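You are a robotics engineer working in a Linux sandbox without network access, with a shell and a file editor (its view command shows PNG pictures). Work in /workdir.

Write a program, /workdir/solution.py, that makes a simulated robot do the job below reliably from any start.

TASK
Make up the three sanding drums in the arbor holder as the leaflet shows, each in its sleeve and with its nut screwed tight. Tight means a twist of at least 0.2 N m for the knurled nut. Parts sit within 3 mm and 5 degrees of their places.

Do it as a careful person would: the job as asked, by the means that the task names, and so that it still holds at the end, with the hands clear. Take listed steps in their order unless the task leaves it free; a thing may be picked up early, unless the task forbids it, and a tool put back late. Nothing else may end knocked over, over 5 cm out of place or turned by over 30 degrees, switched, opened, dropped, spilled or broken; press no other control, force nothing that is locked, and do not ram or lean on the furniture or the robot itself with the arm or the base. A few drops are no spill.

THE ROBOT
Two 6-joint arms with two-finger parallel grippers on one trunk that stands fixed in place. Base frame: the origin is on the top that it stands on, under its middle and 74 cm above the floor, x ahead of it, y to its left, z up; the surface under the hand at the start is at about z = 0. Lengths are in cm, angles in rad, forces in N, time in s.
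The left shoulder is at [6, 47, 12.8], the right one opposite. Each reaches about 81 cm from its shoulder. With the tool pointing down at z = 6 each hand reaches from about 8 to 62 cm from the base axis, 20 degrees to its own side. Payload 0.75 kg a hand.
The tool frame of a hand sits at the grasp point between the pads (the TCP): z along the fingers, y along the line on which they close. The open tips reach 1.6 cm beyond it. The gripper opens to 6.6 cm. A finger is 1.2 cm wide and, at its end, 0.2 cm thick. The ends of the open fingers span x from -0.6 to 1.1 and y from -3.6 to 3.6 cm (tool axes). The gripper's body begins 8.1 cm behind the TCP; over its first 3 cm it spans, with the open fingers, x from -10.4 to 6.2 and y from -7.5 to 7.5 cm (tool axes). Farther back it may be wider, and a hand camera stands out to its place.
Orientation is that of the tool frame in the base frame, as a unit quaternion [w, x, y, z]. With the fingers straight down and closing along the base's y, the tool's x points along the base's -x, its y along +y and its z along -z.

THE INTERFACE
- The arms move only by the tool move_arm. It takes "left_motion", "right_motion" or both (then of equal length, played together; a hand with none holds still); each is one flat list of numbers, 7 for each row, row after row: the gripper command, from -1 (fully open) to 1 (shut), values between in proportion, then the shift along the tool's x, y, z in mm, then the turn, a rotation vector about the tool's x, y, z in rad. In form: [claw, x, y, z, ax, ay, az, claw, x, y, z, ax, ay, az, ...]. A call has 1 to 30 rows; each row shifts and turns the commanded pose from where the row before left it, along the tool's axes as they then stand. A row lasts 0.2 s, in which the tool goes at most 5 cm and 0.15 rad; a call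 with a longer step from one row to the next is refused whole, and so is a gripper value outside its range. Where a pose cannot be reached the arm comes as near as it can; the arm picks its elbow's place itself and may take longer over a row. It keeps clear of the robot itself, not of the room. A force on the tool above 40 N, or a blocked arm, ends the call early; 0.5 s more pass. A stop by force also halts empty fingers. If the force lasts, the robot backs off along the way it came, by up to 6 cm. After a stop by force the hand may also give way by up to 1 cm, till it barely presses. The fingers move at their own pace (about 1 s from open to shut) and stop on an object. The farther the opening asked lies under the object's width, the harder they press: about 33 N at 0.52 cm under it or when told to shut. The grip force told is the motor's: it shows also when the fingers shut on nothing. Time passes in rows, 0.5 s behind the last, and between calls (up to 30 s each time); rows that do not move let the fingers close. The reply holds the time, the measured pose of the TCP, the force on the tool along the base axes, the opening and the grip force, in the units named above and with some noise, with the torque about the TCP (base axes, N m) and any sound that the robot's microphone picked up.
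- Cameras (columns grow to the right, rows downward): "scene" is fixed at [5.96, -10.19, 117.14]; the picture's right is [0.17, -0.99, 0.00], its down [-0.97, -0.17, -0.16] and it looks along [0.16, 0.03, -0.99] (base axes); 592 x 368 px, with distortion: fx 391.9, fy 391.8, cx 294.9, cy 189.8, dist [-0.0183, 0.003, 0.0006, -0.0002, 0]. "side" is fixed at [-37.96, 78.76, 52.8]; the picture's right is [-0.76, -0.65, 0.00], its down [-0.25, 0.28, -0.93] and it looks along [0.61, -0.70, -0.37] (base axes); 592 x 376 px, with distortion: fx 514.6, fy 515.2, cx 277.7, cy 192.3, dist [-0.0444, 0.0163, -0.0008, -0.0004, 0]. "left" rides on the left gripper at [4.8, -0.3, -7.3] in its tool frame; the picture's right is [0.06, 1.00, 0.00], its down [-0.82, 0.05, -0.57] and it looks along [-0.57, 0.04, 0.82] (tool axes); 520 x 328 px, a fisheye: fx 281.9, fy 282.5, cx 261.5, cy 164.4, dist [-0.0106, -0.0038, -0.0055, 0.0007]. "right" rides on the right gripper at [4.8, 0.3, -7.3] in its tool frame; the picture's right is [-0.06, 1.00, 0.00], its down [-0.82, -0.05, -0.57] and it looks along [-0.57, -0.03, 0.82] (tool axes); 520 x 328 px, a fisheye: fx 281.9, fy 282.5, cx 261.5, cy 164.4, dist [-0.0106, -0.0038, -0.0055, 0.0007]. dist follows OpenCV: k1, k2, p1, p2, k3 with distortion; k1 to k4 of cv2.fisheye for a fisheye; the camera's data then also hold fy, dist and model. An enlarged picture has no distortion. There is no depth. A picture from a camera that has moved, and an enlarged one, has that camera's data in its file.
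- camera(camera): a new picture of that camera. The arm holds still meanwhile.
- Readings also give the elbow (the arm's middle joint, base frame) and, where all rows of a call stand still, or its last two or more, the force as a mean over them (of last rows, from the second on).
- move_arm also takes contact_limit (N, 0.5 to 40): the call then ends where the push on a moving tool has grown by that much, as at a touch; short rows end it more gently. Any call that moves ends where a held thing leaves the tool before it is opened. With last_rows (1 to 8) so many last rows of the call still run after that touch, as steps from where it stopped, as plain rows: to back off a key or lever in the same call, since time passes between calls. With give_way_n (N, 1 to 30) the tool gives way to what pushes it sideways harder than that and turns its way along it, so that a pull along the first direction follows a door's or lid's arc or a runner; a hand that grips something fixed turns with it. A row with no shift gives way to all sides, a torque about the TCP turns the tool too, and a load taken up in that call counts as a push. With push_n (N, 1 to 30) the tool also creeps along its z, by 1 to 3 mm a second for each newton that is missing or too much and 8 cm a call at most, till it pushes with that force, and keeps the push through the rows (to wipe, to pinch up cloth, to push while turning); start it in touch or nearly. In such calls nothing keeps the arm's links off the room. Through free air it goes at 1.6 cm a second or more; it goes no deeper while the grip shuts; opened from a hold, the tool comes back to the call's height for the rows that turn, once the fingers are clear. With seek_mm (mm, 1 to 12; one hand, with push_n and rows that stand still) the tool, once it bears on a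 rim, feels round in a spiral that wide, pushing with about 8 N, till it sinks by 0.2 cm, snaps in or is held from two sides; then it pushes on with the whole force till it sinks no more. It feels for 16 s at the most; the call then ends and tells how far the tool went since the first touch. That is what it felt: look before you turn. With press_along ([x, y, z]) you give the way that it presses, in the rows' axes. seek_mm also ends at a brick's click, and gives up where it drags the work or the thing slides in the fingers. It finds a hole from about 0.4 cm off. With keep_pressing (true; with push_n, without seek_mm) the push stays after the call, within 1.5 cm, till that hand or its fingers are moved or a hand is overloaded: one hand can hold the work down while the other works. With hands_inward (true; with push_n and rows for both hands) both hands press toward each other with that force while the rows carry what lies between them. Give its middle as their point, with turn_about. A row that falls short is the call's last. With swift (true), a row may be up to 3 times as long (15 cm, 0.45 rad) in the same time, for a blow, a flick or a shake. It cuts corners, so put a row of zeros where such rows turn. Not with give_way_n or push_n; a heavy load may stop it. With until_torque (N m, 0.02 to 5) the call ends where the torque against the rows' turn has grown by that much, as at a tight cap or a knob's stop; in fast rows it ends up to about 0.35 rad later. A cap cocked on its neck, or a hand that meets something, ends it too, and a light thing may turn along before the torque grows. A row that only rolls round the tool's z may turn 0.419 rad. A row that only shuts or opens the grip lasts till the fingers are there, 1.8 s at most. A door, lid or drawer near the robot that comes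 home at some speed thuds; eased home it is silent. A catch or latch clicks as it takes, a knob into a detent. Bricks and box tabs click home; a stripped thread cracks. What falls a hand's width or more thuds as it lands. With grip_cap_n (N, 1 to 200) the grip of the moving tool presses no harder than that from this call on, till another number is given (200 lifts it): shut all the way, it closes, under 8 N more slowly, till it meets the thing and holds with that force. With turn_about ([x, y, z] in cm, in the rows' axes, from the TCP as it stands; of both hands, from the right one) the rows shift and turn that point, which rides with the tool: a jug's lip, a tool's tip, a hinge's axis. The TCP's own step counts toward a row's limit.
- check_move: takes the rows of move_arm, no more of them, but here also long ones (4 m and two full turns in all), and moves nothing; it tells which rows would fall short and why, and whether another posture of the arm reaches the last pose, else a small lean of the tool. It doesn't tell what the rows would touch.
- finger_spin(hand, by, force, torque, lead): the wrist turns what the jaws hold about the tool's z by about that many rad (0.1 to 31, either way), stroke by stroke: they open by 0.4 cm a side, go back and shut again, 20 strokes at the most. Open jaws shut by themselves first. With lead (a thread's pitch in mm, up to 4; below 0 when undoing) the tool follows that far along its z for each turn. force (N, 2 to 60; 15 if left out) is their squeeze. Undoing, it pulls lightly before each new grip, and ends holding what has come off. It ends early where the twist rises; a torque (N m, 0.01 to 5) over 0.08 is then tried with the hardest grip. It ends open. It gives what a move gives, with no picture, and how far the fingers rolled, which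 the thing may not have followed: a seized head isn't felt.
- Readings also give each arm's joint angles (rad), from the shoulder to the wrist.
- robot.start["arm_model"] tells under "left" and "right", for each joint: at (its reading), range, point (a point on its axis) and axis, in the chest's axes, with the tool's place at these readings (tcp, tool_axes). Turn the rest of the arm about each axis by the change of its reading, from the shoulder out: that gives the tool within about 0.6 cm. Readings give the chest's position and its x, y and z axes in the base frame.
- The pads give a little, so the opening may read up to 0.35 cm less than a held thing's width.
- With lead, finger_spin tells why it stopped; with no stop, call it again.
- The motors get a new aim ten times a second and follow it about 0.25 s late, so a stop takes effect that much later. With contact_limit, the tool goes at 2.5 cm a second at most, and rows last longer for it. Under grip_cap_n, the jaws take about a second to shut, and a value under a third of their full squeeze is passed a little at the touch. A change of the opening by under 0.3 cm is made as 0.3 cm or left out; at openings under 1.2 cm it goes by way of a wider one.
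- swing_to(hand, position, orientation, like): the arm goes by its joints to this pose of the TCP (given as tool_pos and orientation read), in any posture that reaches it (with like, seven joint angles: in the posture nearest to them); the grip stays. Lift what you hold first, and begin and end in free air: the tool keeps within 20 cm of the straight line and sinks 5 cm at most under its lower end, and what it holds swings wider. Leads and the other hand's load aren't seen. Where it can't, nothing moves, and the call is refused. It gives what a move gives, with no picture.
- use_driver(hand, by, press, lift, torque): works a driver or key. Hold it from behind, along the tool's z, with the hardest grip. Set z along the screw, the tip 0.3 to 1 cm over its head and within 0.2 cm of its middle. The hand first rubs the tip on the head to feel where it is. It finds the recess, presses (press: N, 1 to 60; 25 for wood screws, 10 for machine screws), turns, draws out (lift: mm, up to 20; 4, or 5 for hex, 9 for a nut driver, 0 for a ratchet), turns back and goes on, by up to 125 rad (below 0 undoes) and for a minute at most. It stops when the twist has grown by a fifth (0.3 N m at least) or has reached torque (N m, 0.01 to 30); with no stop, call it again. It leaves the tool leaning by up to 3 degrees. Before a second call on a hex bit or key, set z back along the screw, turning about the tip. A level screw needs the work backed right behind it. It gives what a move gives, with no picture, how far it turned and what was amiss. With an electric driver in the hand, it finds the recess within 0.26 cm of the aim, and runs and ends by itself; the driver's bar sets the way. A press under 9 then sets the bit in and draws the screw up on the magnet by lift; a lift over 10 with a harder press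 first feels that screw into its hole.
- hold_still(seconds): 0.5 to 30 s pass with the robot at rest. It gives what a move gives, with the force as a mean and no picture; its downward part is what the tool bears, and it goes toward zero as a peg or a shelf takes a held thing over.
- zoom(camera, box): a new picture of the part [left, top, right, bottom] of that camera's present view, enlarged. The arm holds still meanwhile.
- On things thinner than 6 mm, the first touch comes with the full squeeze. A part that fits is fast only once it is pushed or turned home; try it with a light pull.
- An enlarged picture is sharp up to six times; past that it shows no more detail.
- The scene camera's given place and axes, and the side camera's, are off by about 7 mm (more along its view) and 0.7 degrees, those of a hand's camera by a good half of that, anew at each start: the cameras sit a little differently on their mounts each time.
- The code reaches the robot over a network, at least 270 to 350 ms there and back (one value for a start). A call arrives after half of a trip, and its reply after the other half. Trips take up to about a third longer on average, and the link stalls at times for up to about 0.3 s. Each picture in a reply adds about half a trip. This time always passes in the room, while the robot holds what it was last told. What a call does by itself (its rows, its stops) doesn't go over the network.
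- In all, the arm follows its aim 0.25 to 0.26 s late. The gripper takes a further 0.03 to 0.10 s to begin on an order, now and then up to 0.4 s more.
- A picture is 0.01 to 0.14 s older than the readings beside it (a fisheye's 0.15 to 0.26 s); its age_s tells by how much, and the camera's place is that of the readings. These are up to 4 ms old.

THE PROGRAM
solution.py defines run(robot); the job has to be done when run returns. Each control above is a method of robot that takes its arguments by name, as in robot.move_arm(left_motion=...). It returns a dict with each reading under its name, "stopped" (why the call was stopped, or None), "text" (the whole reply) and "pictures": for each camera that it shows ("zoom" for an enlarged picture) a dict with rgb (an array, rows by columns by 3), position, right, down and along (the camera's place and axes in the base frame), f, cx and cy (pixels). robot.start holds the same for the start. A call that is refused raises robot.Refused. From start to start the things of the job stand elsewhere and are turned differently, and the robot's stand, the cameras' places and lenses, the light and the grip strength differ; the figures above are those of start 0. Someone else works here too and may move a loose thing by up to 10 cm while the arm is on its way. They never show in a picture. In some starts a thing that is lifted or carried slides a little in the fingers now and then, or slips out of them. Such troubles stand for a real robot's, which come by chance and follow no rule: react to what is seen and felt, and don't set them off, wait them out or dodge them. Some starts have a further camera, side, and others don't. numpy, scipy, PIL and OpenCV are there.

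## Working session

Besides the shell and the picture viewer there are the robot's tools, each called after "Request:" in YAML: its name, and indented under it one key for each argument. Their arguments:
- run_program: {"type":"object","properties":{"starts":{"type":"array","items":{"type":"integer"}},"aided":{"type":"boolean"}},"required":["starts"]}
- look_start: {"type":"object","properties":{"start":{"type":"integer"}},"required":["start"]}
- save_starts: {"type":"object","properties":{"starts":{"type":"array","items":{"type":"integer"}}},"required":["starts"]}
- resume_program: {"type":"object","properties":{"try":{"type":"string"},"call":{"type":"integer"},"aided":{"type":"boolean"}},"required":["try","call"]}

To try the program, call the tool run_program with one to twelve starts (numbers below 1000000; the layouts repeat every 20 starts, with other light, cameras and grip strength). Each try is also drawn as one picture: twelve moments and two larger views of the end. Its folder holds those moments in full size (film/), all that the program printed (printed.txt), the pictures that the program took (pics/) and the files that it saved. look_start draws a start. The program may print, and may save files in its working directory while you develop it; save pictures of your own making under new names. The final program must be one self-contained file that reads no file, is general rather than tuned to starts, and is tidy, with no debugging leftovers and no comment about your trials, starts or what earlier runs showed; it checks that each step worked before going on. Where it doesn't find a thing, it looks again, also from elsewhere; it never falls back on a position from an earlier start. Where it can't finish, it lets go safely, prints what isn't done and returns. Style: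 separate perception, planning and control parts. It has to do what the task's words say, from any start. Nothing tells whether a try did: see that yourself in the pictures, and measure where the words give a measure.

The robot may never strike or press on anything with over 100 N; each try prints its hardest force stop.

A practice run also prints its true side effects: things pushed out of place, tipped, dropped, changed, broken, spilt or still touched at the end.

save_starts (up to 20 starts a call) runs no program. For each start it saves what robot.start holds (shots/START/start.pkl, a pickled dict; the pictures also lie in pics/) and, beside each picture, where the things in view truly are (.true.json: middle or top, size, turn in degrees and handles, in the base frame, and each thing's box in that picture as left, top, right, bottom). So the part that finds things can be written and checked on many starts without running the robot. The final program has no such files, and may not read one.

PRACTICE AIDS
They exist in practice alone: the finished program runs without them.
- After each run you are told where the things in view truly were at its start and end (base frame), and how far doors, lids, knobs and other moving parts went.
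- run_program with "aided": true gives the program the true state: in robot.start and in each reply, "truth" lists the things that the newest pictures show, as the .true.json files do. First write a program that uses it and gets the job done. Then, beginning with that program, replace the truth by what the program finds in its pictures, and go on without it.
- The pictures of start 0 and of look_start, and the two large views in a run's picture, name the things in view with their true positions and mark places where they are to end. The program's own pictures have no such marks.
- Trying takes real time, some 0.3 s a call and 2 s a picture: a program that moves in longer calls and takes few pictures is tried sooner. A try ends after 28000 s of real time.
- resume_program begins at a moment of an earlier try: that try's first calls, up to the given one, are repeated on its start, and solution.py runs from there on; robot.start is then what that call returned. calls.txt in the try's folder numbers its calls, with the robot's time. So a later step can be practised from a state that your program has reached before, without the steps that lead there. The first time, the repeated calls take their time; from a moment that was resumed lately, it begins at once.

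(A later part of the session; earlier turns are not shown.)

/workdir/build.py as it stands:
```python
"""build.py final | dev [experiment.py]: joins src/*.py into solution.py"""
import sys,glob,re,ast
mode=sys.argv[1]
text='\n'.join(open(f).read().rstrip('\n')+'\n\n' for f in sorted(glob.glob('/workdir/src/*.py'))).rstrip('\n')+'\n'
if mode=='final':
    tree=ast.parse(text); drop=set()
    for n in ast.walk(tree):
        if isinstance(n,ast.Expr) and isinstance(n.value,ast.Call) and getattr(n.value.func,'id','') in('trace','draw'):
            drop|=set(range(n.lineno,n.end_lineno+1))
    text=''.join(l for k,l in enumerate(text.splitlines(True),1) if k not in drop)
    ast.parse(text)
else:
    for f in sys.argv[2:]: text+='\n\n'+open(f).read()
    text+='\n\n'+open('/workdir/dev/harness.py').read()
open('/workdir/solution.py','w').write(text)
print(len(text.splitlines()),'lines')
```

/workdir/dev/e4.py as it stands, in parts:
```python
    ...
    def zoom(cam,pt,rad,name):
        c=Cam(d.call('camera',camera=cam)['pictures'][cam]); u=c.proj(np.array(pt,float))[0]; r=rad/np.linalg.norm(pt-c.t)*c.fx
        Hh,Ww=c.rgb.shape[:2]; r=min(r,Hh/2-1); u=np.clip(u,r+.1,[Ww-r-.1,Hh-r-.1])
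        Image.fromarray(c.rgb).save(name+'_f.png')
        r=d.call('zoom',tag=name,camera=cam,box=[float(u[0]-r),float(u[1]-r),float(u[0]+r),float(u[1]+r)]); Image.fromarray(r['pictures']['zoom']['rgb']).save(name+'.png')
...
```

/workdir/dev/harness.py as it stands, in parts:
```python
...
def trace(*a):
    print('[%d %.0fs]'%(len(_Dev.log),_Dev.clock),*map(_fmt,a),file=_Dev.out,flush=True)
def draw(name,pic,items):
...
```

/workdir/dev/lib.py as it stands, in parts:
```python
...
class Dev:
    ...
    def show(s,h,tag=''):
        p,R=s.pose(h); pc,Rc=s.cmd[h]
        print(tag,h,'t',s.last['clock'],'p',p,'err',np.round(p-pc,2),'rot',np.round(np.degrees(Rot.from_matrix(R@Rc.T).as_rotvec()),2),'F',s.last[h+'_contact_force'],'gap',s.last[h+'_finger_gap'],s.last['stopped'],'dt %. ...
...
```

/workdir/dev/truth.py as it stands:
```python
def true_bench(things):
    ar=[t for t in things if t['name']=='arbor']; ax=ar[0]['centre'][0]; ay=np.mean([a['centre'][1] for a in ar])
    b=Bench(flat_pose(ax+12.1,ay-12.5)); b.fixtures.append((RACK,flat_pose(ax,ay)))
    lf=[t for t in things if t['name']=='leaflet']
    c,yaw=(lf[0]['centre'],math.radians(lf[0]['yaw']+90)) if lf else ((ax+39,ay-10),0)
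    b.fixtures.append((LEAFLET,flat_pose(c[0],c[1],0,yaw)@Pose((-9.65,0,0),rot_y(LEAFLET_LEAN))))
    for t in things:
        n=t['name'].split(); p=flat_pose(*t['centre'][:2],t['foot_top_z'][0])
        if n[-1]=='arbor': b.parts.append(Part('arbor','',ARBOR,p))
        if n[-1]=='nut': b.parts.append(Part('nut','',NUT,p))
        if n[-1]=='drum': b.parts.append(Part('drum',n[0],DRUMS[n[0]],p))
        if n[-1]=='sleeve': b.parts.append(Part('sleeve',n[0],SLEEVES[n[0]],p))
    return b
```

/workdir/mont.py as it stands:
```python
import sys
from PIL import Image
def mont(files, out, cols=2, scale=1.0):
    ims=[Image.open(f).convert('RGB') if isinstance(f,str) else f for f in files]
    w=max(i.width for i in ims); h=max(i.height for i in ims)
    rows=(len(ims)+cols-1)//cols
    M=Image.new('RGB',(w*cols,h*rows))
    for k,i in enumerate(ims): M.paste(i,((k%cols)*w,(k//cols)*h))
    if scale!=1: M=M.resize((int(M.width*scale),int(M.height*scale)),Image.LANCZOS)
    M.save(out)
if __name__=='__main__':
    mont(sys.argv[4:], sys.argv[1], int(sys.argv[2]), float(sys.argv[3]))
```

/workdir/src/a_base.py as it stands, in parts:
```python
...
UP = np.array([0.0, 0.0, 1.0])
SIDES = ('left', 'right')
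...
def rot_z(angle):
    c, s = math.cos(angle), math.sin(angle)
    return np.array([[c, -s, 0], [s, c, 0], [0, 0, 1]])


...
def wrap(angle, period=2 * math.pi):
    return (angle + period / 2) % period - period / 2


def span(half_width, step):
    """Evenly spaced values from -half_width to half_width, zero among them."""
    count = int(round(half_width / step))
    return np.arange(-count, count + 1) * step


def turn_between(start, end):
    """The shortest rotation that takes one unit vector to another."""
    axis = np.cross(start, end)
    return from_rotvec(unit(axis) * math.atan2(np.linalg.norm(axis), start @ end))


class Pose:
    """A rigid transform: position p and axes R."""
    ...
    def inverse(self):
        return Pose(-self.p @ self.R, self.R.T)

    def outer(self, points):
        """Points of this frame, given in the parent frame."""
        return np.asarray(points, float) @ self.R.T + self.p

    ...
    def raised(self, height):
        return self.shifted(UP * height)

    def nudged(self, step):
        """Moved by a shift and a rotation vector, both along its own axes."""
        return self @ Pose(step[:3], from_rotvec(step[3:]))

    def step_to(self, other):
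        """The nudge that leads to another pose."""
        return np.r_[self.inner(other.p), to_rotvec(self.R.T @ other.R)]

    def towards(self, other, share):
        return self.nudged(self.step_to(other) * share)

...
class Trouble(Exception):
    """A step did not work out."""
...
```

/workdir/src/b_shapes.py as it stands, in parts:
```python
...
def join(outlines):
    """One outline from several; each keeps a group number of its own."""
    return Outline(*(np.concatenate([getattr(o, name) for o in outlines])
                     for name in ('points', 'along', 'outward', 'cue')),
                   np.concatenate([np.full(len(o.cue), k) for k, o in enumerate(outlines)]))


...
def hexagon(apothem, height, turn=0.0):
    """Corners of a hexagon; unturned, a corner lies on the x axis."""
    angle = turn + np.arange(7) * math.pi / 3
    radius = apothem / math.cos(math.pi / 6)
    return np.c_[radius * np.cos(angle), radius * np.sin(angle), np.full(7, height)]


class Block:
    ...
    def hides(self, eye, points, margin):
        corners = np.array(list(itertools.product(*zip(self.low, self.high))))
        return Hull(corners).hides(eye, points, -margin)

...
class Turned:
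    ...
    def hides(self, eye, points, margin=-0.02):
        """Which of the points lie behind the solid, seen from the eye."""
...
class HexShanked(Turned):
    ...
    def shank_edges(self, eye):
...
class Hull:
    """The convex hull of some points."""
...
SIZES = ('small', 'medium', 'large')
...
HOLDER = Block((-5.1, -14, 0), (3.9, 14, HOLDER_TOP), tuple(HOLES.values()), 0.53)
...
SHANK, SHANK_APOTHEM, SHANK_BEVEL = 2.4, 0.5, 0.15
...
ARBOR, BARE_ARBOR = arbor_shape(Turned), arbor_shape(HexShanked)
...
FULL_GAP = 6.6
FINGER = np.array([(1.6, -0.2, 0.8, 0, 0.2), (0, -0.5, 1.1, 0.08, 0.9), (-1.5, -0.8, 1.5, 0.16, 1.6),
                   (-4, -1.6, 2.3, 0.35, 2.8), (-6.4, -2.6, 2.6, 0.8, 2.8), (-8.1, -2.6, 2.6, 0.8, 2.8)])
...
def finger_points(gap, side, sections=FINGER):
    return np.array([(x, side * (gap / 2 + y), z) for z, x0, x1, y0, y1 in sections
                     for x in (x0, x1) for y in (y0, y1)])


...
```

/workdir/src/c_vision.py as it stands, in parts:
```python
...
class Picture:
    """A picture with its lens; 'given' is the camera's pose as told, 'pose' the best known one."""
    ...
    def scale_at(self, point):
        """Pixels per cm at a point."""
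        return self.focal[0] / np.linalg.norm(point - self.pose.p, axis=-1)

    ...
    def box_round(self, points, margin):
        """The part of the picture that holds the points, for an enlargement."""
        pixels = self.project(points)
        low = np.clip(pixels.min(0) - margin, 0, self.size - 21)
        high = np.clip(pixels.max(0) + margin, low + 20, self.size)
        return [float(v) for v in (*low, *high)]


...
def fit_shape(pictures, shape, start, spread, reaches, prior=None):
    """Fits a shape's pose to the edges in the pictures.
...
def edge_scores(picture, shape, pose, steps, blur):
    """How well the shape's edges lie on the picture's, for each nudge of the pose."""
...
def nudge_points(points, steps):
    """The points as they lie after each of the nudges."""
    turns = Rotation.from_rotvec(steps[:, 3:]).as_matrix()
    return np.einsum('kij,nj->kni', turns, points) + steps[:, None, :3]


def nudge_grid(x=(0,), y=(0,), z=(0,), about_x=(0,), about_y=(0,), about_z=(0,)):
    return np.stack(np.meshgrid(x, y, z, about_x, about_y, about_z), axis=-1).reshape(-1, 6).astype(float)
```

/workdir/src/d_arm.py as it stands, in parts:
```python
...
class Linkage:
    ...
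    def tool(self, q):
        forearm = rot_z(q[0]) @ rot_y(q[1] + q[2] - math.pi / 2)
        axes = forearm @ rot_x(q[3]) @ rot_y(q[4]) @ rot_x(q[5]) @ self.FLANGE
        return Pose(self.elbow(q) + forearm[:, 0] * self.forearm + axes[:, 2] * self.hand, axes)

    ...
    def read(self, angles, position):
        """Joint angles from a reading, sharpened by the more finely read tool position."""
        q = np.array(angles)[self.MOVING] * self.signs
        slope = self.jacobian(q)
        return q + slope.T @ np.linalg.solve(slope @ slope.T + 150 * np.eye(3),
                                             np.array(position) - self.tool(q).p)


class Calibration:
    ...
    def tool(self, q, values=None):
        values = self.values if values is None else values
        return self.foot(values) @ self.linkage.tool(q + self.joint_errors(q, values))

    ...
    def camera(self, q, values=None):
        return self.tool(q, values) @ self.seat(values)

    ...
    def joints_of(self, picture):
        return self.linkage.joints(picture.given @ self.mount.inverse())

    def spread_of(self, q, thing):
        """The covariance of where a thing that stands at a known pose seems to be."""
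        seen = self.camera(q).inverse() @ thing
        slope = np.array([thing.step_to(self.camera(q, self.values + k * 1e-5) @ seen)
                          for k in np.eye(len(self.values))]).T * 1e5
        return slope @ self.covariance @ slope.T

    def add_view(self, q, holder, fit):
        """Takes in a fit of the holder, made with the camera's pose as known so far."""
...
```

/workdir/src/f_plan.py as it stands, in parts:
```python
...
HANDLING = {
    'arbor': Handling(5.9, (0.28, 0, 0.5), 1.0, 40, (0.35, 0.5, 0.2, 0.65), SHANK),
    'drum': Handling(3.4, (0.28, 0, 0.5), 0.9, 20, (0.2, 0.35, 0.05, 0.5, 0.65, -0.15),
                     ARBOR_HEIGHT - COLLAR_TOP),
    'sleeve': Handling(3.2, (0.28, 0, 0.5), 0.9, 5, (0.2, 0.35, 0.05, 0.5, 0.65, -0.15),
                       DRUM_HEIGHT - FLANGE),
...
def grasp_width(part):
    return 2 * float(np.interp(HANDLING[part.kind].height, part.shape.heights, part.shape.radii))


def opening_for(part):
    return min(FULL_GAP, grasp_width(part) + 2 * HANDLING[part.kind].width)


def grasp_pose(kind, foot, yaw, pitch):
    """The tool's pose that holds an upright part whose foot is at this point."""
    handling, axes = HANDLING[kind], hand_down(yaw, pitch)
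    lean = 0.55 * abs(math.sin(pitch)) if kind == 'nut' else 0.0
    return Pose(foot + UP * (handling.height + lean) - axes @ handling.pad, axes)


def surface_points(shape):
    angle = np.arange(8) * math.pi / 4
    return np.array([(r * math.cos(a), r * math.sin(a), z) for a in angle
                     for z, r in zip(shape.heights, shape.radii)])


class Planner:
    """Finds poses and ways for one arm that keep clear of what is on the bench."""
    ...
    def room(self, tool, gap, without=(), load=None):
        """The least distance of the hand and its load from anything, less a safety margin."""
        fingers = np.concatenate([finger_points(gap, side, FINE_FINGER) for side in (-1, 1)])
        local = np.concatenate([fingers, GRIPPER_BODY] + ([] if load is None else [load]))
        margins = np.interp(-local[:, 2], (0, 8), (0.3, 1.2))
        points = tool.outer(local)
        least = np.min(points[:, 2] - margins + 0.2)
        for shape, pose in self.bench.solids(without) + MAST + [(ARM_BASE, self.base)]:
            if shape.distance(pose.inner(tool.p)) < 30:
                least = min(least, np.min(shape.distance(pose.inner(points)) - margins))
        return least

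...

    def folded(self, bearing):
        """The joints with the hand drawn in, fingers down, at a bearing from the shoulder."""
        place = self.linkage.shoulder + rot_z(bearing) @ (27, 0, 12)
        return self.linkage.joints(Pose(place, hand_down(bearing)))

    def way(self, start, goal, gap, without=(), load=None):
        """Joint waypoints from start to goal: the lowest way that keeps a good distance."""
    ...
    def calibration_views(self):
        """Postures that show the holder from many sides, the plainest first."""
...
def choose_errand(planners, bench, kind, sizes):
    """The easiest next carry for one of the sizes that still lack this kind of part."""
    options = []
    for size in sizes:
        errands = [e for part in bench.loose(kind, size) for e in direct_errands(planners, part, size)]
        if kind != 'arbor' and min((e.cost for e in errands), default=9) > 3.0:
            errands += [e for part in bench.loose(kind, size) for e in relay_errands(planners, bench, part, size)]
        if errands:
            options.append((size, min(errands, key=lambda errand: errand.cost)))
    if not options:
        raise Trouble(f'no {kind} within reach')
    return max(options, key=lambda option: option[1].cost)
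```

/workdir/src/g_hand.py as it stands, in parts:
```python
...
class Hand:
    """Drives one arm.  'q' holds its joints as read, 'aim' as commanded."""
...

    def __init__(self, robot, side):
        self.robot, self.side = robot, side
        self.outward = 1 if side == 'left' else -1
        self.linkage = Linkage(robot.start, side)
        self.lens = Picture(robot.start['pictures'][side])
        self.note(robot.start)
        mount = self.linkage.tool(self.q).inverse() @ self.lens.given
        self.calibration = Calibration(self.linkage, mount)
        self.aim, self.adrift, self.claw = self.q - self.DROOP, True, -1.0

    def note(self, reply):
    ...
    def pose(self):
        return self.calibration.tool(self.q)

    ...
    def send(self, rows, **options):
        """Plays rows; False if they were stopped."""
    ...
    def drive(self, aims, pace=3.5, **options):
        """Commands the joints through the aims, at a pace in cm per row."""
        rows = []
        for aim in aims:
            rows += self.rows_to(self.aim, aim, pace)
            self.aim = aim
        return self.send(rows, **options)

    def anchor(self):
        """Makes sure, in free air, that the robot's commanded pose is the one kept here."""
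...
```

```bash
cd /workdir && python3 - <<'E'
s=open('src/f_plan.py').read()
s=s.replace('''        least = np.min(points[:, 2] - margins + 0.2)
''','''        least = 5 * np.min(points[:, 2] - margins + 0.22)
''')
s=s.replace('''    return max(options, key=lambda option: option[1].cost)''','''    return max(options, key=lambda option: (option[1].spot is None, option[1].cost))''')
open('src/f_plan.py','w').write(s)
s=open('src/c_vision.py').read()
s=s.rstrip('\n')+'''


def best_fit(picture, shape, guess, steps, blur, spread, tries=3):
    """Searches the nudges of a guess for the shape, and fits it at the most promising ones."""
    scores, fits = edge_scores(picture, shape, guess, steps, blur), []
    ends = nudge_points(np.array([UP * 0, UP * shape.height]), steps)
    for _ in range(tries):
        best = int(scores.argmax())
        fits.append(fit_shape([picture], shape, guess.nudged(steps[best]), spread,
                              (2 * blur, blur, 0.05, 0.03), prior=guess))
        scores[np.linalg.norm(ends - ends[best], axis=-1).max(axis=1) < 2.5 * blur] = -1
    return max(fits, key=lambda fit: fit.found)


def locate_standing(picture, shape, guess, reach, height_doubt=0.15, lean_doubt=0.004):
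    """Fits a part that stands upright within reach of a guess."""
    step = max(0.06, reach / 20)
    steps = nudge_grid(x=span(reach, step), y=span(reach, step))
    return best_fit(picture, shape, guess, steps, step,
                    (reach, reach, height_doubt, lean_doubt, lean_doubt, 1e-4))


def locate_held(picture, shape, guess, pivot):
    """Fits a part between the fingers, which close along its y at the pivot's height."""
    swing = np.eye(6)
    swing[0, 4], swing[1, 3] = -pivot, pivot
    steps = nudge_grid(x=span(0.4, 0.1), z=span(0.8, 0.1), about_y=span(0.21, 0.03)) @ swing.T
    spread = swing @ np.diag(np.square((0.2, 0.04, 0.2, 0.008, 0.08, 1e-4))) @ swing.T
    return best_fit(picture, shape, guess, steps, 0.08, spread)


class Shank:
    """Only the hexagon of an arbor, whose turn about its axis the rest does not show."""

    @staticmethod
    def outline(eye):
        outline = join(BARE_ARBOR.shank_edges(eye))
        return outline[~BARE_ARBOR.hides(eye, outline.points)]


def turn_of_shank(picture, pose):
    """Fits the turn of a held arbor's hexagon."""
    fits = [fit_shape([picture], Shank, pose.nudged((0, 0, 0, 0, 0, turn)),
                      (0.01, 0.01, 0.02, 1e-4, 1e-4, 0.1), (0.05, 0.03, 0.02))
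            for turn in np.radians(np.arange(-30, 30, 6))]
    trace('shank', [(round(math.degrees(pose.step_to(f.pose)[5])), f.found, f.expected) for f in fits])
    return pose.step_to(max(fits, key=lambda fit: fit.support).pose)[5]
'''
open('src/c_vision.py','w').write(s)

s=open('src/g_hand.py').read()
s=s[:s.index("    def folded(")]
s=s.replace("def __init__(self, robot, side):\n        self.robot, self.side = robot, side\n        self.outward = 1 if side == 'left' else -1\n","def __init__(self, robot, side, bench):\n        self.robot, self.side, self.bench = robot, side, bench\n")
s=s.replace("        self.aim, self.adrift, self.claw = self.q - self.DROOP, True, -1.0\n","""        self.planner = Planner(self.calibration, bench)
        self.aim, self.adrift, self.claw = self.q - self.DROOP, True, -1.0
        self.home = self.planner.folded(0.55 * np.sign(self.linkage.shoulder[1]))
        self.load, self.hold = None, None
""")
s+='''    def fold(self):
        """Draws the hand in from where it starts and swings it out of the way."""
        self.drive([self.planner.folded(self.q[0]) - self.DROOP, self.home - self.DROOP])
        self.anchor()

    def travel_by_joints(self, goal, without=()):
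        load = self.load and self.hold.outer(surface_points(self.load.shape))
        waypoints = self.planner.way(self.q, goal, self.gap, [self.load, *without], load)
        if self.adrift:
            self.anchor()
        if not self.drive([q - self.DROOP for q in waypoints], 2.5 if self.load else 4.0):
            raise Trouble(f'the {self.side} arm was stopped on its way')

    def travel(self, tool, without=()):
        self.travel_by_joints(self.joints(tool), without)

    def park(self):
        if np.abs(self.q - self.home).max() > 0.1:
            self.travel_by_joints(self.home)
            self.anchor()

    def joints(self, tool):
        q = self.calibration.joints(tool)
        if q is None:
            raise Trouble(f'a pose is beyond the {self.side} arm')
        return q

    def glide(self, start, end, pace=1.0):
        """Shifts the command as a straight move between two poses does."""
        count = int(np.linalg.norm(end.p - start.p) / 1.5) + 1
        offset = self.aim - self.joints(start)
        aims = [self.joints(start.towards(end, (k + 1) / count)) + offset for k in range(count)]
        if not self.drive(aims, pace):
            raise Trouble(f'the {self.side} arm was stopped')

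    def rise(self, height, pace=1.0):
        self.glide(self.pose, self.pose.raised(height), pace)

    def miss(self, tool, tip):
        """How far a point of the tool is from where a pose would put it."""
        return self.pose.outer(tip) - tool.outer(tip)

    def settle(self, tool, tip, across, along=0.2, rounds=10):
        """Corrects the command until the tip is within these distances, across and along the vertical."""
        for _ in range(rounds):
            miss = self.miss(tool, tip)
            if np.linalg.norm(miss[:2]) < across and abs(miss[2]) < along:
                break
            error = self.joints(tool) - self.q
            if not self.drive([self.aim + np.clip(0.7 * error, -0.06, 0.06)], 1.0):
                raise Trouble(f'the {self.side} arm was stopped')
        trace('  settle', _, self.miss(tool, tip) * 10)

    def set_fingers(self, gap, force=200):
        self.claw = 1 - 2 * min(gap, FULL_GAP) / FULL_GAP
        self.send([[self.claw, 0, 0, 0, 0, 0, 0]] * (3 if gap == 0 else 1), grip_cap_n=force)

    def develop(self, shot, without):
        """A picture of the hand's camera, with its true pose and what blocks its view."""
        picture = Picture(shot)
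        picture.joints = self.calibration.joints_of(picture)
        picture.tool = self.calibration.tool(picture.joints)
        picture.pose = self.calibration.camera(picture.joints)
        picture.screens = [(Hull(finger_points(self.gap, side, FINGER[:4])), picture.tool) for side in (-1, 1)]
        picture.screens += [(part.shape, picture.tool @ self.hold if part is self.load else part.pose)
                            for part in self.bench.parts if part not in without
                            and (part is self.load or np.linalg.norm(part.pose.p - picture.pose.p) < 40)]
        return picture

    def glance(self, without=()):
        return self.develop(self.robot.camera(camera=self.side)['pictures'][self.side], without)

    def look(self, points, margin, without=()):
        """An enlarged picture of some points and a margin (cm) round them."""
        self.lens.pose = self.calibration.camera(self.q)
        box = self.lens.box_round(points, margin * self.lens.scale_at(points).max())
        return self.develop(self.robot.zoom(camera=self.side, box=box)['pictures']['zoom'], without)

    def look_at(self, part, margin, pose=None):
        return self.look((pose or part.pose).outer(surface_points(part.shape)), margin, [part])

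    def sight_holder(self):
        """Improves the calibration by one more view of the holder."""
        picture, holder = self.glance(), self.bench.holder
        spread = self.calibration.spread_of(picture.joints, holder) + np.diag([0.03] * 3 + [0.002] * 3) ** 2
        doubt = math.sqrt(np.trace(spread[:3, :3]) + 100 * np.trace(spread[3:, 3:]))
        reaches = [r for r in (3, 2, 1.2, 0.7, 0.4, 0.2) if r < 3 * doubt] + [0.15, 0.05, 0.05]
        fit = fit_shape([picture], HOLDER, holder, spread, reaches)
        trace('  holder', doubt, holder.step_to(fit.pose) * [10, 10, 10, 57, 57, 57], fit.found, fit.expected)
        draw('holder', picture, [(HOLDER, fit.pose)])
        if fit.found > 40 and fit.support > 0.5:
            self.calibration.add_view(picture.joints, holder, fit)

    def calibrate(self):
        """Views the holder from the postures about which least is known."""
        views = self.planner.calibration_views()

        def doubt(q):
            spread = self.calibration.spread_of(q, self.bench.holder)
            return np.linalg.slogdet(spread + np.diag([0.02] * 3 + [0.001] * 3) ** 2)[1]

        while views and len(self.calibration.views) < 10:
            order = [doubt(q) for q in views] if self.calibration.views else [0]
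            self.travel_by_joints(views.pop(int(np.argmax(order))))
            self.sight_holder()
        trace('calibration', self.side, self.calibration.values[:3], np.degrees(self.calibration.values[3:12]), self.calibration.values[12:15], 'sd', np.sqrt(np.diag(self.calibration.covariance))[12:15] * 10)
        if len(self.calibration.views) < 6:
            raise Trouble(f'the {self.side} camera does not make out the holder')
'''
open('src/g_hand.py','w').write(s)
E
cat > src/h_job.py <<'E'
# ======================================================================================
# Control: the job
# ======================================================================================

def turned_to(pose, yaw):
    """The same place and axis, turned about that axis to a yaw."""
    return Pose(pose.p, turn_between(UP, pose.R[:, 2]) @ rot_z(yaw))


class Carry:
    """Takes one part with one hand and puts it somewhere."""

    def __init__(self, hand, part, pitch):
        self.hand, self.planner, self.bench = hand, hand.planner, hand.bench
        self.part, self.pitch, self.handling = part, pitch, HANDLING[part.kind]

    def sight(self, reach):
        """Finds the standing part anew with the hand's camera."""
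        part = self.part
        picture = self.hand.look_at(part, reach + 0.5)
        fit = locate_standing(picture, part.shape, part.pose, reach, 0.3)
        trace('sight', part, fit.pose, 'moved', fit.pose.p - part.pose.p, fit.found, fit.expected)
        draw('sight', picture, [(part.shape, fit.pose)])
        if fit.support < 0.5:
            raise Trouble(f'the {part} is not where it was')
        part.pose = fit.pose

    def pick(self):
        hand, part = self.hand, self.part
        rise = part.shape.height - self.handling.height + 2.5
        pickups = self.planner.pickups(part, self.pitch)
        if not pickups:
            raise Trouble(f'no way to take the {part}')
        yaw = pickups[0][1]

        def grasp():
            return grasp_pose(part.kind, part.pose.p, yaw, self.pitch)

        hand.travel(grasp().raised(rise + 1))
        hand.set_fingers(opening_for(part))
        self.sight(2.0)
        hand.settle(grasp().raised(rise), self.handling.pad, 0.15, 0.5)
        self.sight(0.6)
        hand.glide(grasp().raised(rise), grasp().raised(0.6))
        hand.settle(grasp(), self.handling.pad, 0.08, 0.12)
        hand.set_fingers(0, self.handling.force)
        trace('gap', hand.gap, 'width', grasp_width(part))
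        if abs(hand.gap - grasp_width(part) + 0.1) > 0.4:
            raise Trouble(f'the fingers missed the {part}')
        hand.load, hand.hold = part, hand.pose.inverse() @ turned_to(part.pose, hand.pose.yaw)
        hand.hold.p[1] = 0.0
        hand.rise(SHANK + 2.0 if part.kind == 'arbor' else 3.0)
        self.check_hold()

    def check_hold(self):
        """Measures how the part sits in the fingers."""
        hand, part = self.hand, self.part
        picture = hand.look_at(part, 0.8, hand.pose @ hand.hold)
        guess = picture.tool @ hand.hold
        fit = locate_held(picture, part.shape, guess, min(self.handling.height + 0.4, part.shape.height))
        trace('hold', part, guess.step_to(fit.pose) * [10, 10, 10, 57, 57, 57], fit.found, fit.expected, 'gap', hand.gap)
        if fit.support < 0.4:
            raise Trouble(f'the {part} is not in the fingers as it should be')
        hand.hold = picture.tool.inverse() @ fit.pose
        self.turn = turn_of_shank(picture, fit.pose) if part.kind == 'arbor' else None
        draw('hold', picture, [(BARE_ARBOR, fit.pose.nudged((0, 0, 0, 0, 0, self.turn)))] if part.kind == 'arbor' else [(part.shape, fit.pose)])

    def tool_for(self, seat, yaw):
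        """The tool's pose that puts the part on a seat, at a yaw or, for a hexagon, near it."""
        if self.turn is not None:
            yaw += wrap(seat.yaw - yaw - self.turn, math.pi / 3)
        return turned_to(seat, yaw) @ self.hand.hold.inverse()

    def lower(self, goal, entry, force):
        """Lowers the part until it is seated or bears so hard; gives the height that is left.

        Above the entry height it is steered; below, what it has entered guides it.
        """
        hand, tip = self.hand, self.hand.hold.p
        unloaded = hand.force[2]
        for _ in range(60):
            miss = hand.miss(goal, tip)
            height, push = miss[2], hand.force[2] - unloaded
            trace('   lower', miss * 10 - (0, 0, entry * 10), 'F', hand.force)
            if push > force or height < -0.25:
                break
            here = goal.raised(height)
            guided = height < entry - 0.4
            step = 0.8 if guided and height > 1.0 and push < 4 else 0.25
            aim = hand.aim + hand.joints(here.raised(-step)) - hand.joints(here)
            if not guided and push < 4:
                aim += 0.5 * (hand.joints(here) - hand.q)
            if not hand.drive([aim], 0.4):
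                raise Trouble(f'the {self.part} met something')
        return height

    def release(self):
        hand = self.hand
        self.part.pose = hand.pose @ hand.hold
        hand.drive([hand.q - hand.DROOP * 0.5])
        hand.set_fingers(opening_for(self.part))
        hand.load = hand.hold = None
        hand.rise(self.part.shape.height - self.handling.height + 3.5)

    def fit(self, size, yaw):
        hand, part, entry = self.hand, self.part, self.handling.lead_in
        stack = self.bench.stack(size)
        for attempt in range(4):
            seat = self.bench.seat(part.kind, size)
            hand.travel(self.tool_for(seat, yaw).raised(entry + 2.0))
            self.check_hold()
            hand.sight_holder()
            goal = self.tool_for(seat, yaw)
            hand.settle(goal.raised(entry + 1.6), hand.hold.p, 0.15, 0.4)
            hand.glide(goal.raised(entry + 1.6), goal.raised(entry + 0.9))
            left = self.lower(goal, entry, 8)
            trace('left', left)
            picture = hand.look_at(part, 1.5, seat)
            draw('lowered', picture, [(part.shape, picture.tool @ hand.hold)])
            if left < 0.4:
                self.release()
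                part.size, part.fitted = size, True
                part.pose = seat
                picture = hand.look_at(part, 1.0)
                fit = locate_standing(picture, part.shape, seat, 0.3, 0.15, 0.02)
                trace('seated', part, seat.step_to(fit.pose) * [10, 10, 10, 57, 57, 57], fit.found, fit.expected)
                draw('seated', picture, [(part.shape, fit.pose)])
                return
            hand.rise(entry + 2.5 - left)
        raise Trouble(f'the {part} does not go in')

    def set_down(self, spot, yaw):
        hand = self.hand
        self.turn = None
        hand.travel(self.tool_for(Pose(spot), yaw).raised(2.5))
        self.check_hold()
        self.lower(self.tool_for(Pose(spot), yaw), 0.0, 4)
        self.release()
E
cat > dev/x3.py <<'E'
KINDS=('arbor','drum','sleeve')
def run(robot):
    bench=true_bench(robot.start['truth'])
    hands={s:Hand(robot,s,bench) for s in SIDES}
    for h in hands.values(): h.fold()
    b=true_bench(robot.camera(camera='scene')['truth']); bench.parts,bench.fixtures=b.parts,b.fixtures
    for h in hands.values(): h.calibrate(); h.park()
    planners={s:h.planner for s,h in hands.items()}
    for kind in KINDS:
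        while sizes:=[s for s in SIZES if kind not in bench.stack(s)]:
            size,e=choose_errand(planners,bench,kind,sizes); trace('=====',kind,size,e.side,e.pitch,e.spot)
            for s,h in hands.items():
                if s!=e.side: h.park()
            c=Carry(hands[e.side],e.part,e.pitch); c.pick()
            if e.spot is None: c.fit(size,e.yaw)
            else: c.set_down(e.spot,e.yaw)
    for h in hands.values(): h.park()
E
python3 build.py dev dev/truth.py dev/x3.py
```

```text
1430 lines
```

Request:
run_program:
  starts: [1]
  aided: true

```text
start 1: the program ran to its end; ended at 228 s after 148 calls; force stops 0; side effects: drum arbor0 is still touched; picture: runs/011_start1/film.png
truly, at the start (base frame, cm): arbor middle [25.5, 17.0, 5.0], turned -90.0 degrees; small rubber drum middle [54.9, 28.6, 2.7], turned -80.0 degrees; small sanding sleeve middle [11.8, -21.3, 2.5], turned 37.0 degrees; arbor middle [25.5, 11.5, 5.0], turned -73.0 degrees; medium rubber drum middle [40.4, 26.4, 2.7], turned 144.0 degrees; medium sanding sleeve middle [51.0, -4.6, 2.5], turned -12.0 degrees; arbor middle [25.5, 6.0, 5.0], turned -56.0 degrees; large rubber drum middle [11.5, 10.8, 2.7], turned 90.0 degrees; large sanding sleeve middle [24.3, -7.1, 2.5], turned -40.0 degrees; knurled nut middle [34.1, 25.0, 0.7], turned 107.0 degrees; knurled nut middle [32.0, -18.9, 0.7], turned -166.0 degrees; knurled nut middle [25.9, -24.4, 0.7], turned 162.0 degrees; leaflet middle [65.9, -0.8, 13.3], turned -91.0 degrees
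truly, at the end (base frame, cm): arbor middle [37.2, 8.9, 8.2], turned -90.0 degrees; small rubber drum middle [54.9, 28.6, 2.7], turned -80.0 degrees; small sanding sleeve middle [11.8, -21.3, 2.5], turned 37.0 degrees; arbor middle [25.5, 11.5, 5.0], turned -73.0 degrees; medium rubber drum middle [40.4, 26.4, 2.7], turned 144.0 degrees; medium sanding sleeve middle [51.0, -4.6, 2.5], turned -12.0 degrees; arbor middle [25.5, 6.0, 5.0], turned -56.0 degrees; large rubber drum middle [11.5, 10.8, 2.7], turned 90.0 degrees; large sanding sleeve middle [24.3, -7.1, 2.5], turned -40.0 degrees; knurled nut middle [34.1, 25.0, 0.7], turned 107.0 degrees; knurled nut middle [32.0, -18.9, 0.7], turned -166.0 degrees; knurled nut middle [25.9, -24.4, 0.7], turned 162.0 degrees; leaflet middle [65.9, -0.8, 13.3], turned -91.0 degrees; locker door middle [32.0, -91.2, 3.7], turned -93.0 degrees; locker door middle [13.0, -91.2, 3.7], turned -88.0 degrees
Traceback (most recent call last):
  File "solution.py", line 1427, in run
    try: _run(_Logged(robot))
         ~~~~^^^^^^^^^^^^^^^^
  File "solution.py", line 1385, in run
    if e.spot is None: c.fit(size,e.yaw)
                       ~~~~~^^^^^^^^^^^^
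  File "solution.py", line 1345, in fit
    raise Trouble(f'the {part} does not go in')
<run_path>.Trouble: the arbor does not go in
```

```bash
cd /workdir && cat > o.sh <<'E'
#!/bin/bash
# o.sh start [run]: newest log of a start
d=$(ls -d /workdir/runs/${2:-*}_start$1 | tail -1); sed 's/  */ /g; s/\[ /[/g; s/ \]/]/g' $d/out.txt
E
chmod +x o.sh; ./o.sh 1 | cut -c1-220 | head -120
```

```text
[7 16s] holder 5.224 [-11.73 6.41 -5.27 -0.94 3.62 2.12] 222 227
[9 20s] holder 1.206 [1.7 -3.26 7.84 -2.19 1.55 -0.68] 279 309
[11 27s] holder 0.538 [4.01 -2.57 3.38 -0.3 -0.83 0.18] 298 321
[13 31s] holder 0.209 [-0.64 0.37 -1.06 -0.05 -0.01 -0.08] 262 278
[15 35s] holder 0.137 [-1.14 -0.93 -0.05 0.09 0.08 0.08] 238 245
[17 40s] holder 0.096 [-0.03 0.18 0.01 0.11 0.07 -0.] 314 368
[19 44s] holder 0.082 [0.21 0.39 0.27 0.04 0.06 0.04] 303 339
[21 49s] holder 0.077 [-0.25 0.08 -0.18 -0.03 0.01 0.01] 244 258
[23 53s] holder 0.073 [-0.06 0.16 -0.09 0.01 -0.01 0.04] 267 277
[25 59s] holder 0.072 [-0.27 0.19 0.19 -0.1 0.05 -0.12] 269 326
[25 59s] calibration left [-0.69 -0.47 -0.25] [0.37 0.04 -0.71 -0. -0.07 -0.38 3.39 -1.09 1.35] [-0.03 0.61 -0.27] sd [0.41 0.42 0.3]
[29 71s] holder 5.189 [-7.72 8.53 9.59 3.34 2.54 -3.36] 240 240
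[31 75s] holder 1.213 [12.13 4.43 3.36 1.56 0.07 -0.34] 255 294
[33 82s] holder 0.730 [-2.34 -3.5 -5.72 -0.78 1.13 0.25] 302 316
[35 84s] holder 0.184 [-2.4 -1.96 -1.3 -0.35 0.03 0.07] 259 269
[37 88s] holder 0.112 [-0. 1.4 0.29 0.06 0.12 0.02] 246 255
[39 93s] holder 0.090 [0.99 0.25 0.17 -0.03 0.08 -0.04] 334 374
[41 96s] holder 0.079 [0.51 -0.39 0.04 -0.02 -0.01 -0.05] 284 334
[43 100s] holder 0.084 [0.03 -0.04 0.16 0.02 -0.08 -0.02] 242 261
[45 103s] holder 0.072 [0.43 0.43 0.12 0.03 -0. 0.04] 243 255
[47 107s] holder 0.071 [-0.01 0.11 -0.08 0.06 -0.02 -0.02] 248 317
[47 107s] calibration right [0.22 0.36 -0.22] [-0.46 0.32 0.92 0. -0.23 -0.28 -3.61 1.45 -2.29] [0.09 -0.1 0.35] sd [0.41 0.35 0.31]
[49 115s] ===== arbor small left 0.350 None
[52 124s] sight arbor <[25.56 17. 0.29] tilt 0.1 yaw 0> moved [0.06 0. -0.11] 251 295
[54 127s] settle 2 [-0.52 -0.4 0.81]
[55 127s] sight arbor <[25.57 16.99 0.31] tilt 0.1 yaw -0> moved [0.01 -0.01 0.02] 242 283
[58 132s] settle 2 [0.02 -0.44 0.16]
[59 134s] gap 0.670 width 0.800
[61 136s] hold arbor [12.85 0. -0.64 0.28 -13.54 0.] 172 213 gap 0.670
[61 136s] shank [(-32, 0, 52), (-24, 0, 50), (-18, 0, 51), (-12, 3, 51), (-1, 5, 51), (-1, 5, 52), (0, 5, 52), (0, 5, 52), (8, 5, 52), (24, 0, 51)]
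[63 140s] hold arbor [4.13 -0.07 0.78 -0.07 -7.04 -0.] 160 218 gap 0.670
[63 140s] shank [(-30, 0, 0), (-24, 0, 0), (-18, 0, 0), (-12, 0, 0), (-6, 0, 0), (0, 0, 0), (6, 0, 0), (12, 0, 0), (18, 0, 0), (24, 0, 0)]
[64 140s] holder 0.067 [0.08 0.12 0.12 0.01 0. -0.03] 75 98
[69 146s] settle 5 [0.59 0.99 0.51]
[70 147s] lower [3.09 -2.38 14.36] F [0.5 -1.1 0.6]
[71 149s] lower [0.68 -0.47 9.11] F [0.3 0.4 0.3]
[72 150s] lower [1.01 0.14 8.4] F [-0.8 1.2 0.5]
[73 151s] lower [1.84 -0.24 5.55] F [1.5 -1.3 0.9]
[74 152s] lower [1.15 -0.65 4.03] F [0. -0.8 0.6]
[75 153s] lower [-0.22 0.33 -1.04] F [2.3 -0.8 0.1]
[76 154s] lower [-0.83 1. -1.85] F [-2.6 3.6 0.3]
[77 155s] lower [-0.46 0.6 -1.95] F [-0.2 2.3 4.2]
[78 156s] lower [1.54 -1.64 -2.45] F [0.9 0.4 5.6]
[79 157s] lower [3.48 -2.81 -2.77] F [3.8 -3.1 10.4]
[79 157s] left 2.123
[83 160s] hold arbor [-5.44 0.22 0.76 0.34 7.13 0.] 145 224 gap 0.670
[83 160s] shank [(-30, 0, 49), (-24, 0, 48), (-13, 8, 49), (-12, 6, 48), (-11, 7, 48), (4, 6, 48), (3, 7, 48), (9, 0, 49), (17, 0, 48), (24, 0, 49)]
[84 160s] holder 0.068 [-0.06 0.23 0.01 -0.04 -0.01 -0.04] 116 198
[88 166s] settle 4 [-0.85 -0.47 2.39]
[89 167s] lower [-0.5 -1.46 14.77] F [3. -3.6 1.1]
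[90 169s] lower [-0.48 -0.12 11.38] F [1.6 -2.4 -0.3]
[91 170s] lower [-0.4 -1.2 11.54] F [2.1 -1.4 0.3]
[92 171s] lower [-0.2 -1.26 11.44] F [-0.4 -0.4 -0.5]
[93 172s] lower [-0.58 -1.82 11.] F [1.1 -1.6 1.7]
[94 173s] lower [-2.36 0.11 6.93] F [-2.7 2. -0.4]
[95 174s] lower [0.33 -0.99 6.95] F [-0.4 -1.8 -0.2]
[96 175s] lower [0.82 -1.75 4.75] F [0.3 -2. 1.]
[97 176s] lower [-1.21 -0.61 1.22] F [1. -1. 1.2]
[98 177s] lower [-1.19 -0.64 -0.08] F [0. -0.4 2.1]
[99 178s] lower [-0.85 -0.42 -1.97] F [0.1 -0.9 5.]
[100 179s] lower [-0.85 -0.42 -1.97] F [-0.8 1. 7.5]
[101 180s] lower [0.46 -1.66 -2.07] F [-1. -1.3 8.]
[102 181s] lower [1.6 -2.69 -2.17] F [-0.6 0.8 9.6]
[102 181s] left 2.183
[106 184s] hold arbor [-0.43 0.1 -0.19 0.15 0.81 0.] 135 226 gap 0.670
[106 184s] shank [(-28, 2, 53), (-25, 4, 54), (-23, 5, 54), (-11, 8, 56), (-2, 10, 52), (5, 9, 52), (8, 9, 54), (11, 8, 54), (18, 9, 54), (20, 9, 55)]
[107 184s] holder 0.066 [0.06 0.08 0.05 0. -0. -0.03] 69 148
[111 190s] settle 4 [0.94 -0.81 1.94]
[112 191s] lower [2.53 -1.24 16.12] F [3.1 -3.3 -0.4]
[113 192s] lower [1.73 -0.4 12.75] F [2.7 -3.1 -0.6]
[114 193s] lower [0.07 0.58 12.5] F [1.1 -1.3 -0.1]
[115 194s] lower [0.94 0.86 12.35] F [-0.4 -0.5 -0.3]
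[116 195s] lower [0.24 0.4 11.1] F [-1.5 0. 0.1]
[117 196s] lower [1.27 -0.88 10.49] F [0.5 -0.6 1.]
[118 197s] lower [1.16 -0.35 7.34] F [-0.2 -0.8 0.3]
[119 198s] lower [1.08 -0.09 5.21] F [0.9 -0.9 1.3]
[120 199s] lower [0.21 0.88 2.11] F [0.8 -0.2 1.5]
[121 200s] lower [0.19 1.51 -0.17] F [0. -0.5 2.]
[122 202s] lower [0.19 1.23 -1.85] F [-0.5 0.7 2.7]
[123 203s] lower [1.34 -0.63 -2.35] F [2. -0.2 4.9]
[124 204s] lower [2.13 -2.11 -2.37] F [1.2 -1.6 7.7]
[124 204s] left 2.163
[128 207s] hold arbor [-3.89 0.19 -0.12 0.1 4.7 0.] 170 236 gap 0.670
[128 207s] shank [(-30, 5, 77), (-29, 5, 77), (-15, 0, 77), (-12, 0, 77), (-6, 0, 75), (-4, 7, 74), (-1, 8, 66), (16, 6, 77), (17, 6, 78), (26, 4, 80)]
[129 207s] holder 0.066 [0.09 0.07 0.13 0.02 -0. -0.03] 62 95
[132 212s] settle 3 [-1.44 0.06 0.5]
[133 213s] lower [0.09 0.53 12.71] F [2.8 -3.8 0.6]
[134 214s] lower [0.93 1.24 13.03] F [0.5 -1.6 -0.9]
[135 215s] lower [1.92 0.46 12.93] F [0.8 -1.8 0.9]
[136 216s] lower [2.48 0.67 12.69] F [-0.1 0. 2.]
[137 217s] lower [1.46 0.91 11.08] F [0. 1.9 1.]
[138 218s] lower [0.8 0.52 8.5] F [0.5 -1.3 -0.4]
[139 219s] lower [-0.13 -0.09 4.6] F [0. 0.9 -0.2]
[140 220s] lower [-0.13 -0.47 3.84] F [-0.3 -0.7 0.5]
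[141 221s] lower [0.16 0.03 1.07] F [1.5 -0.9 0.6]
[142 222s] lower [0.6 -0.44 -0.5] F [1.6 -0.9 0.7]
[143 223s] lower [0.78 -0.59 -2.43] F [1.1 -0.8 5.9]
[144 224s] lower [1.36 -1.87 -2.8] F [2.2 -1.7 8.3]
[145 225s] lower [1.83 -2.6 -2.9] F [1.3 -2.2 7.6]
[146 226s] lower [2.79 -4.07 -3.17] F [1.6 -1.1 8.9]
[146 226s] left 2.083
[148 228s] Traceback (most recent call last):
 File "solution.py", line 1427, in run
 try: _run(_Logged(robot))
 ~~~~^^^^^^^^^^^^^^^^
 File "solution.py", line 1385, in run
 if e.spot is None: c.fit(size,e.yaw)
 ~~~~~^^^^^^^^^^^^
 File "solution.py", line 1345, in fit
 raise Trouble(f'the {part} does not go in')
<run_path>.Trouble: the arbor does not go in

[148 228s] END real 153.043 cpu 13.535
```

```bash
cd /workdir/runs/011_start1 && python3 ../../mont.py /tmp/a.png 4 0.85 $(ls v*sight* v*hold.jpg v*lowered* | head -12); ls v*sight* v*hold.jpg v*lowered*
```

```text
v052_021_sight.jpg
v055_022_sight.jpg
v061_023_hold.jpg
v063_024_hold.jpg
v080_026_lowered.jpg
v083_027_hold.jpg
v103_029_lowered.jpg
v106_030_hold.jpg
v125_032_lowered.jpg
v128_033_hold.jpg
v147_035_lowered.jpg
```

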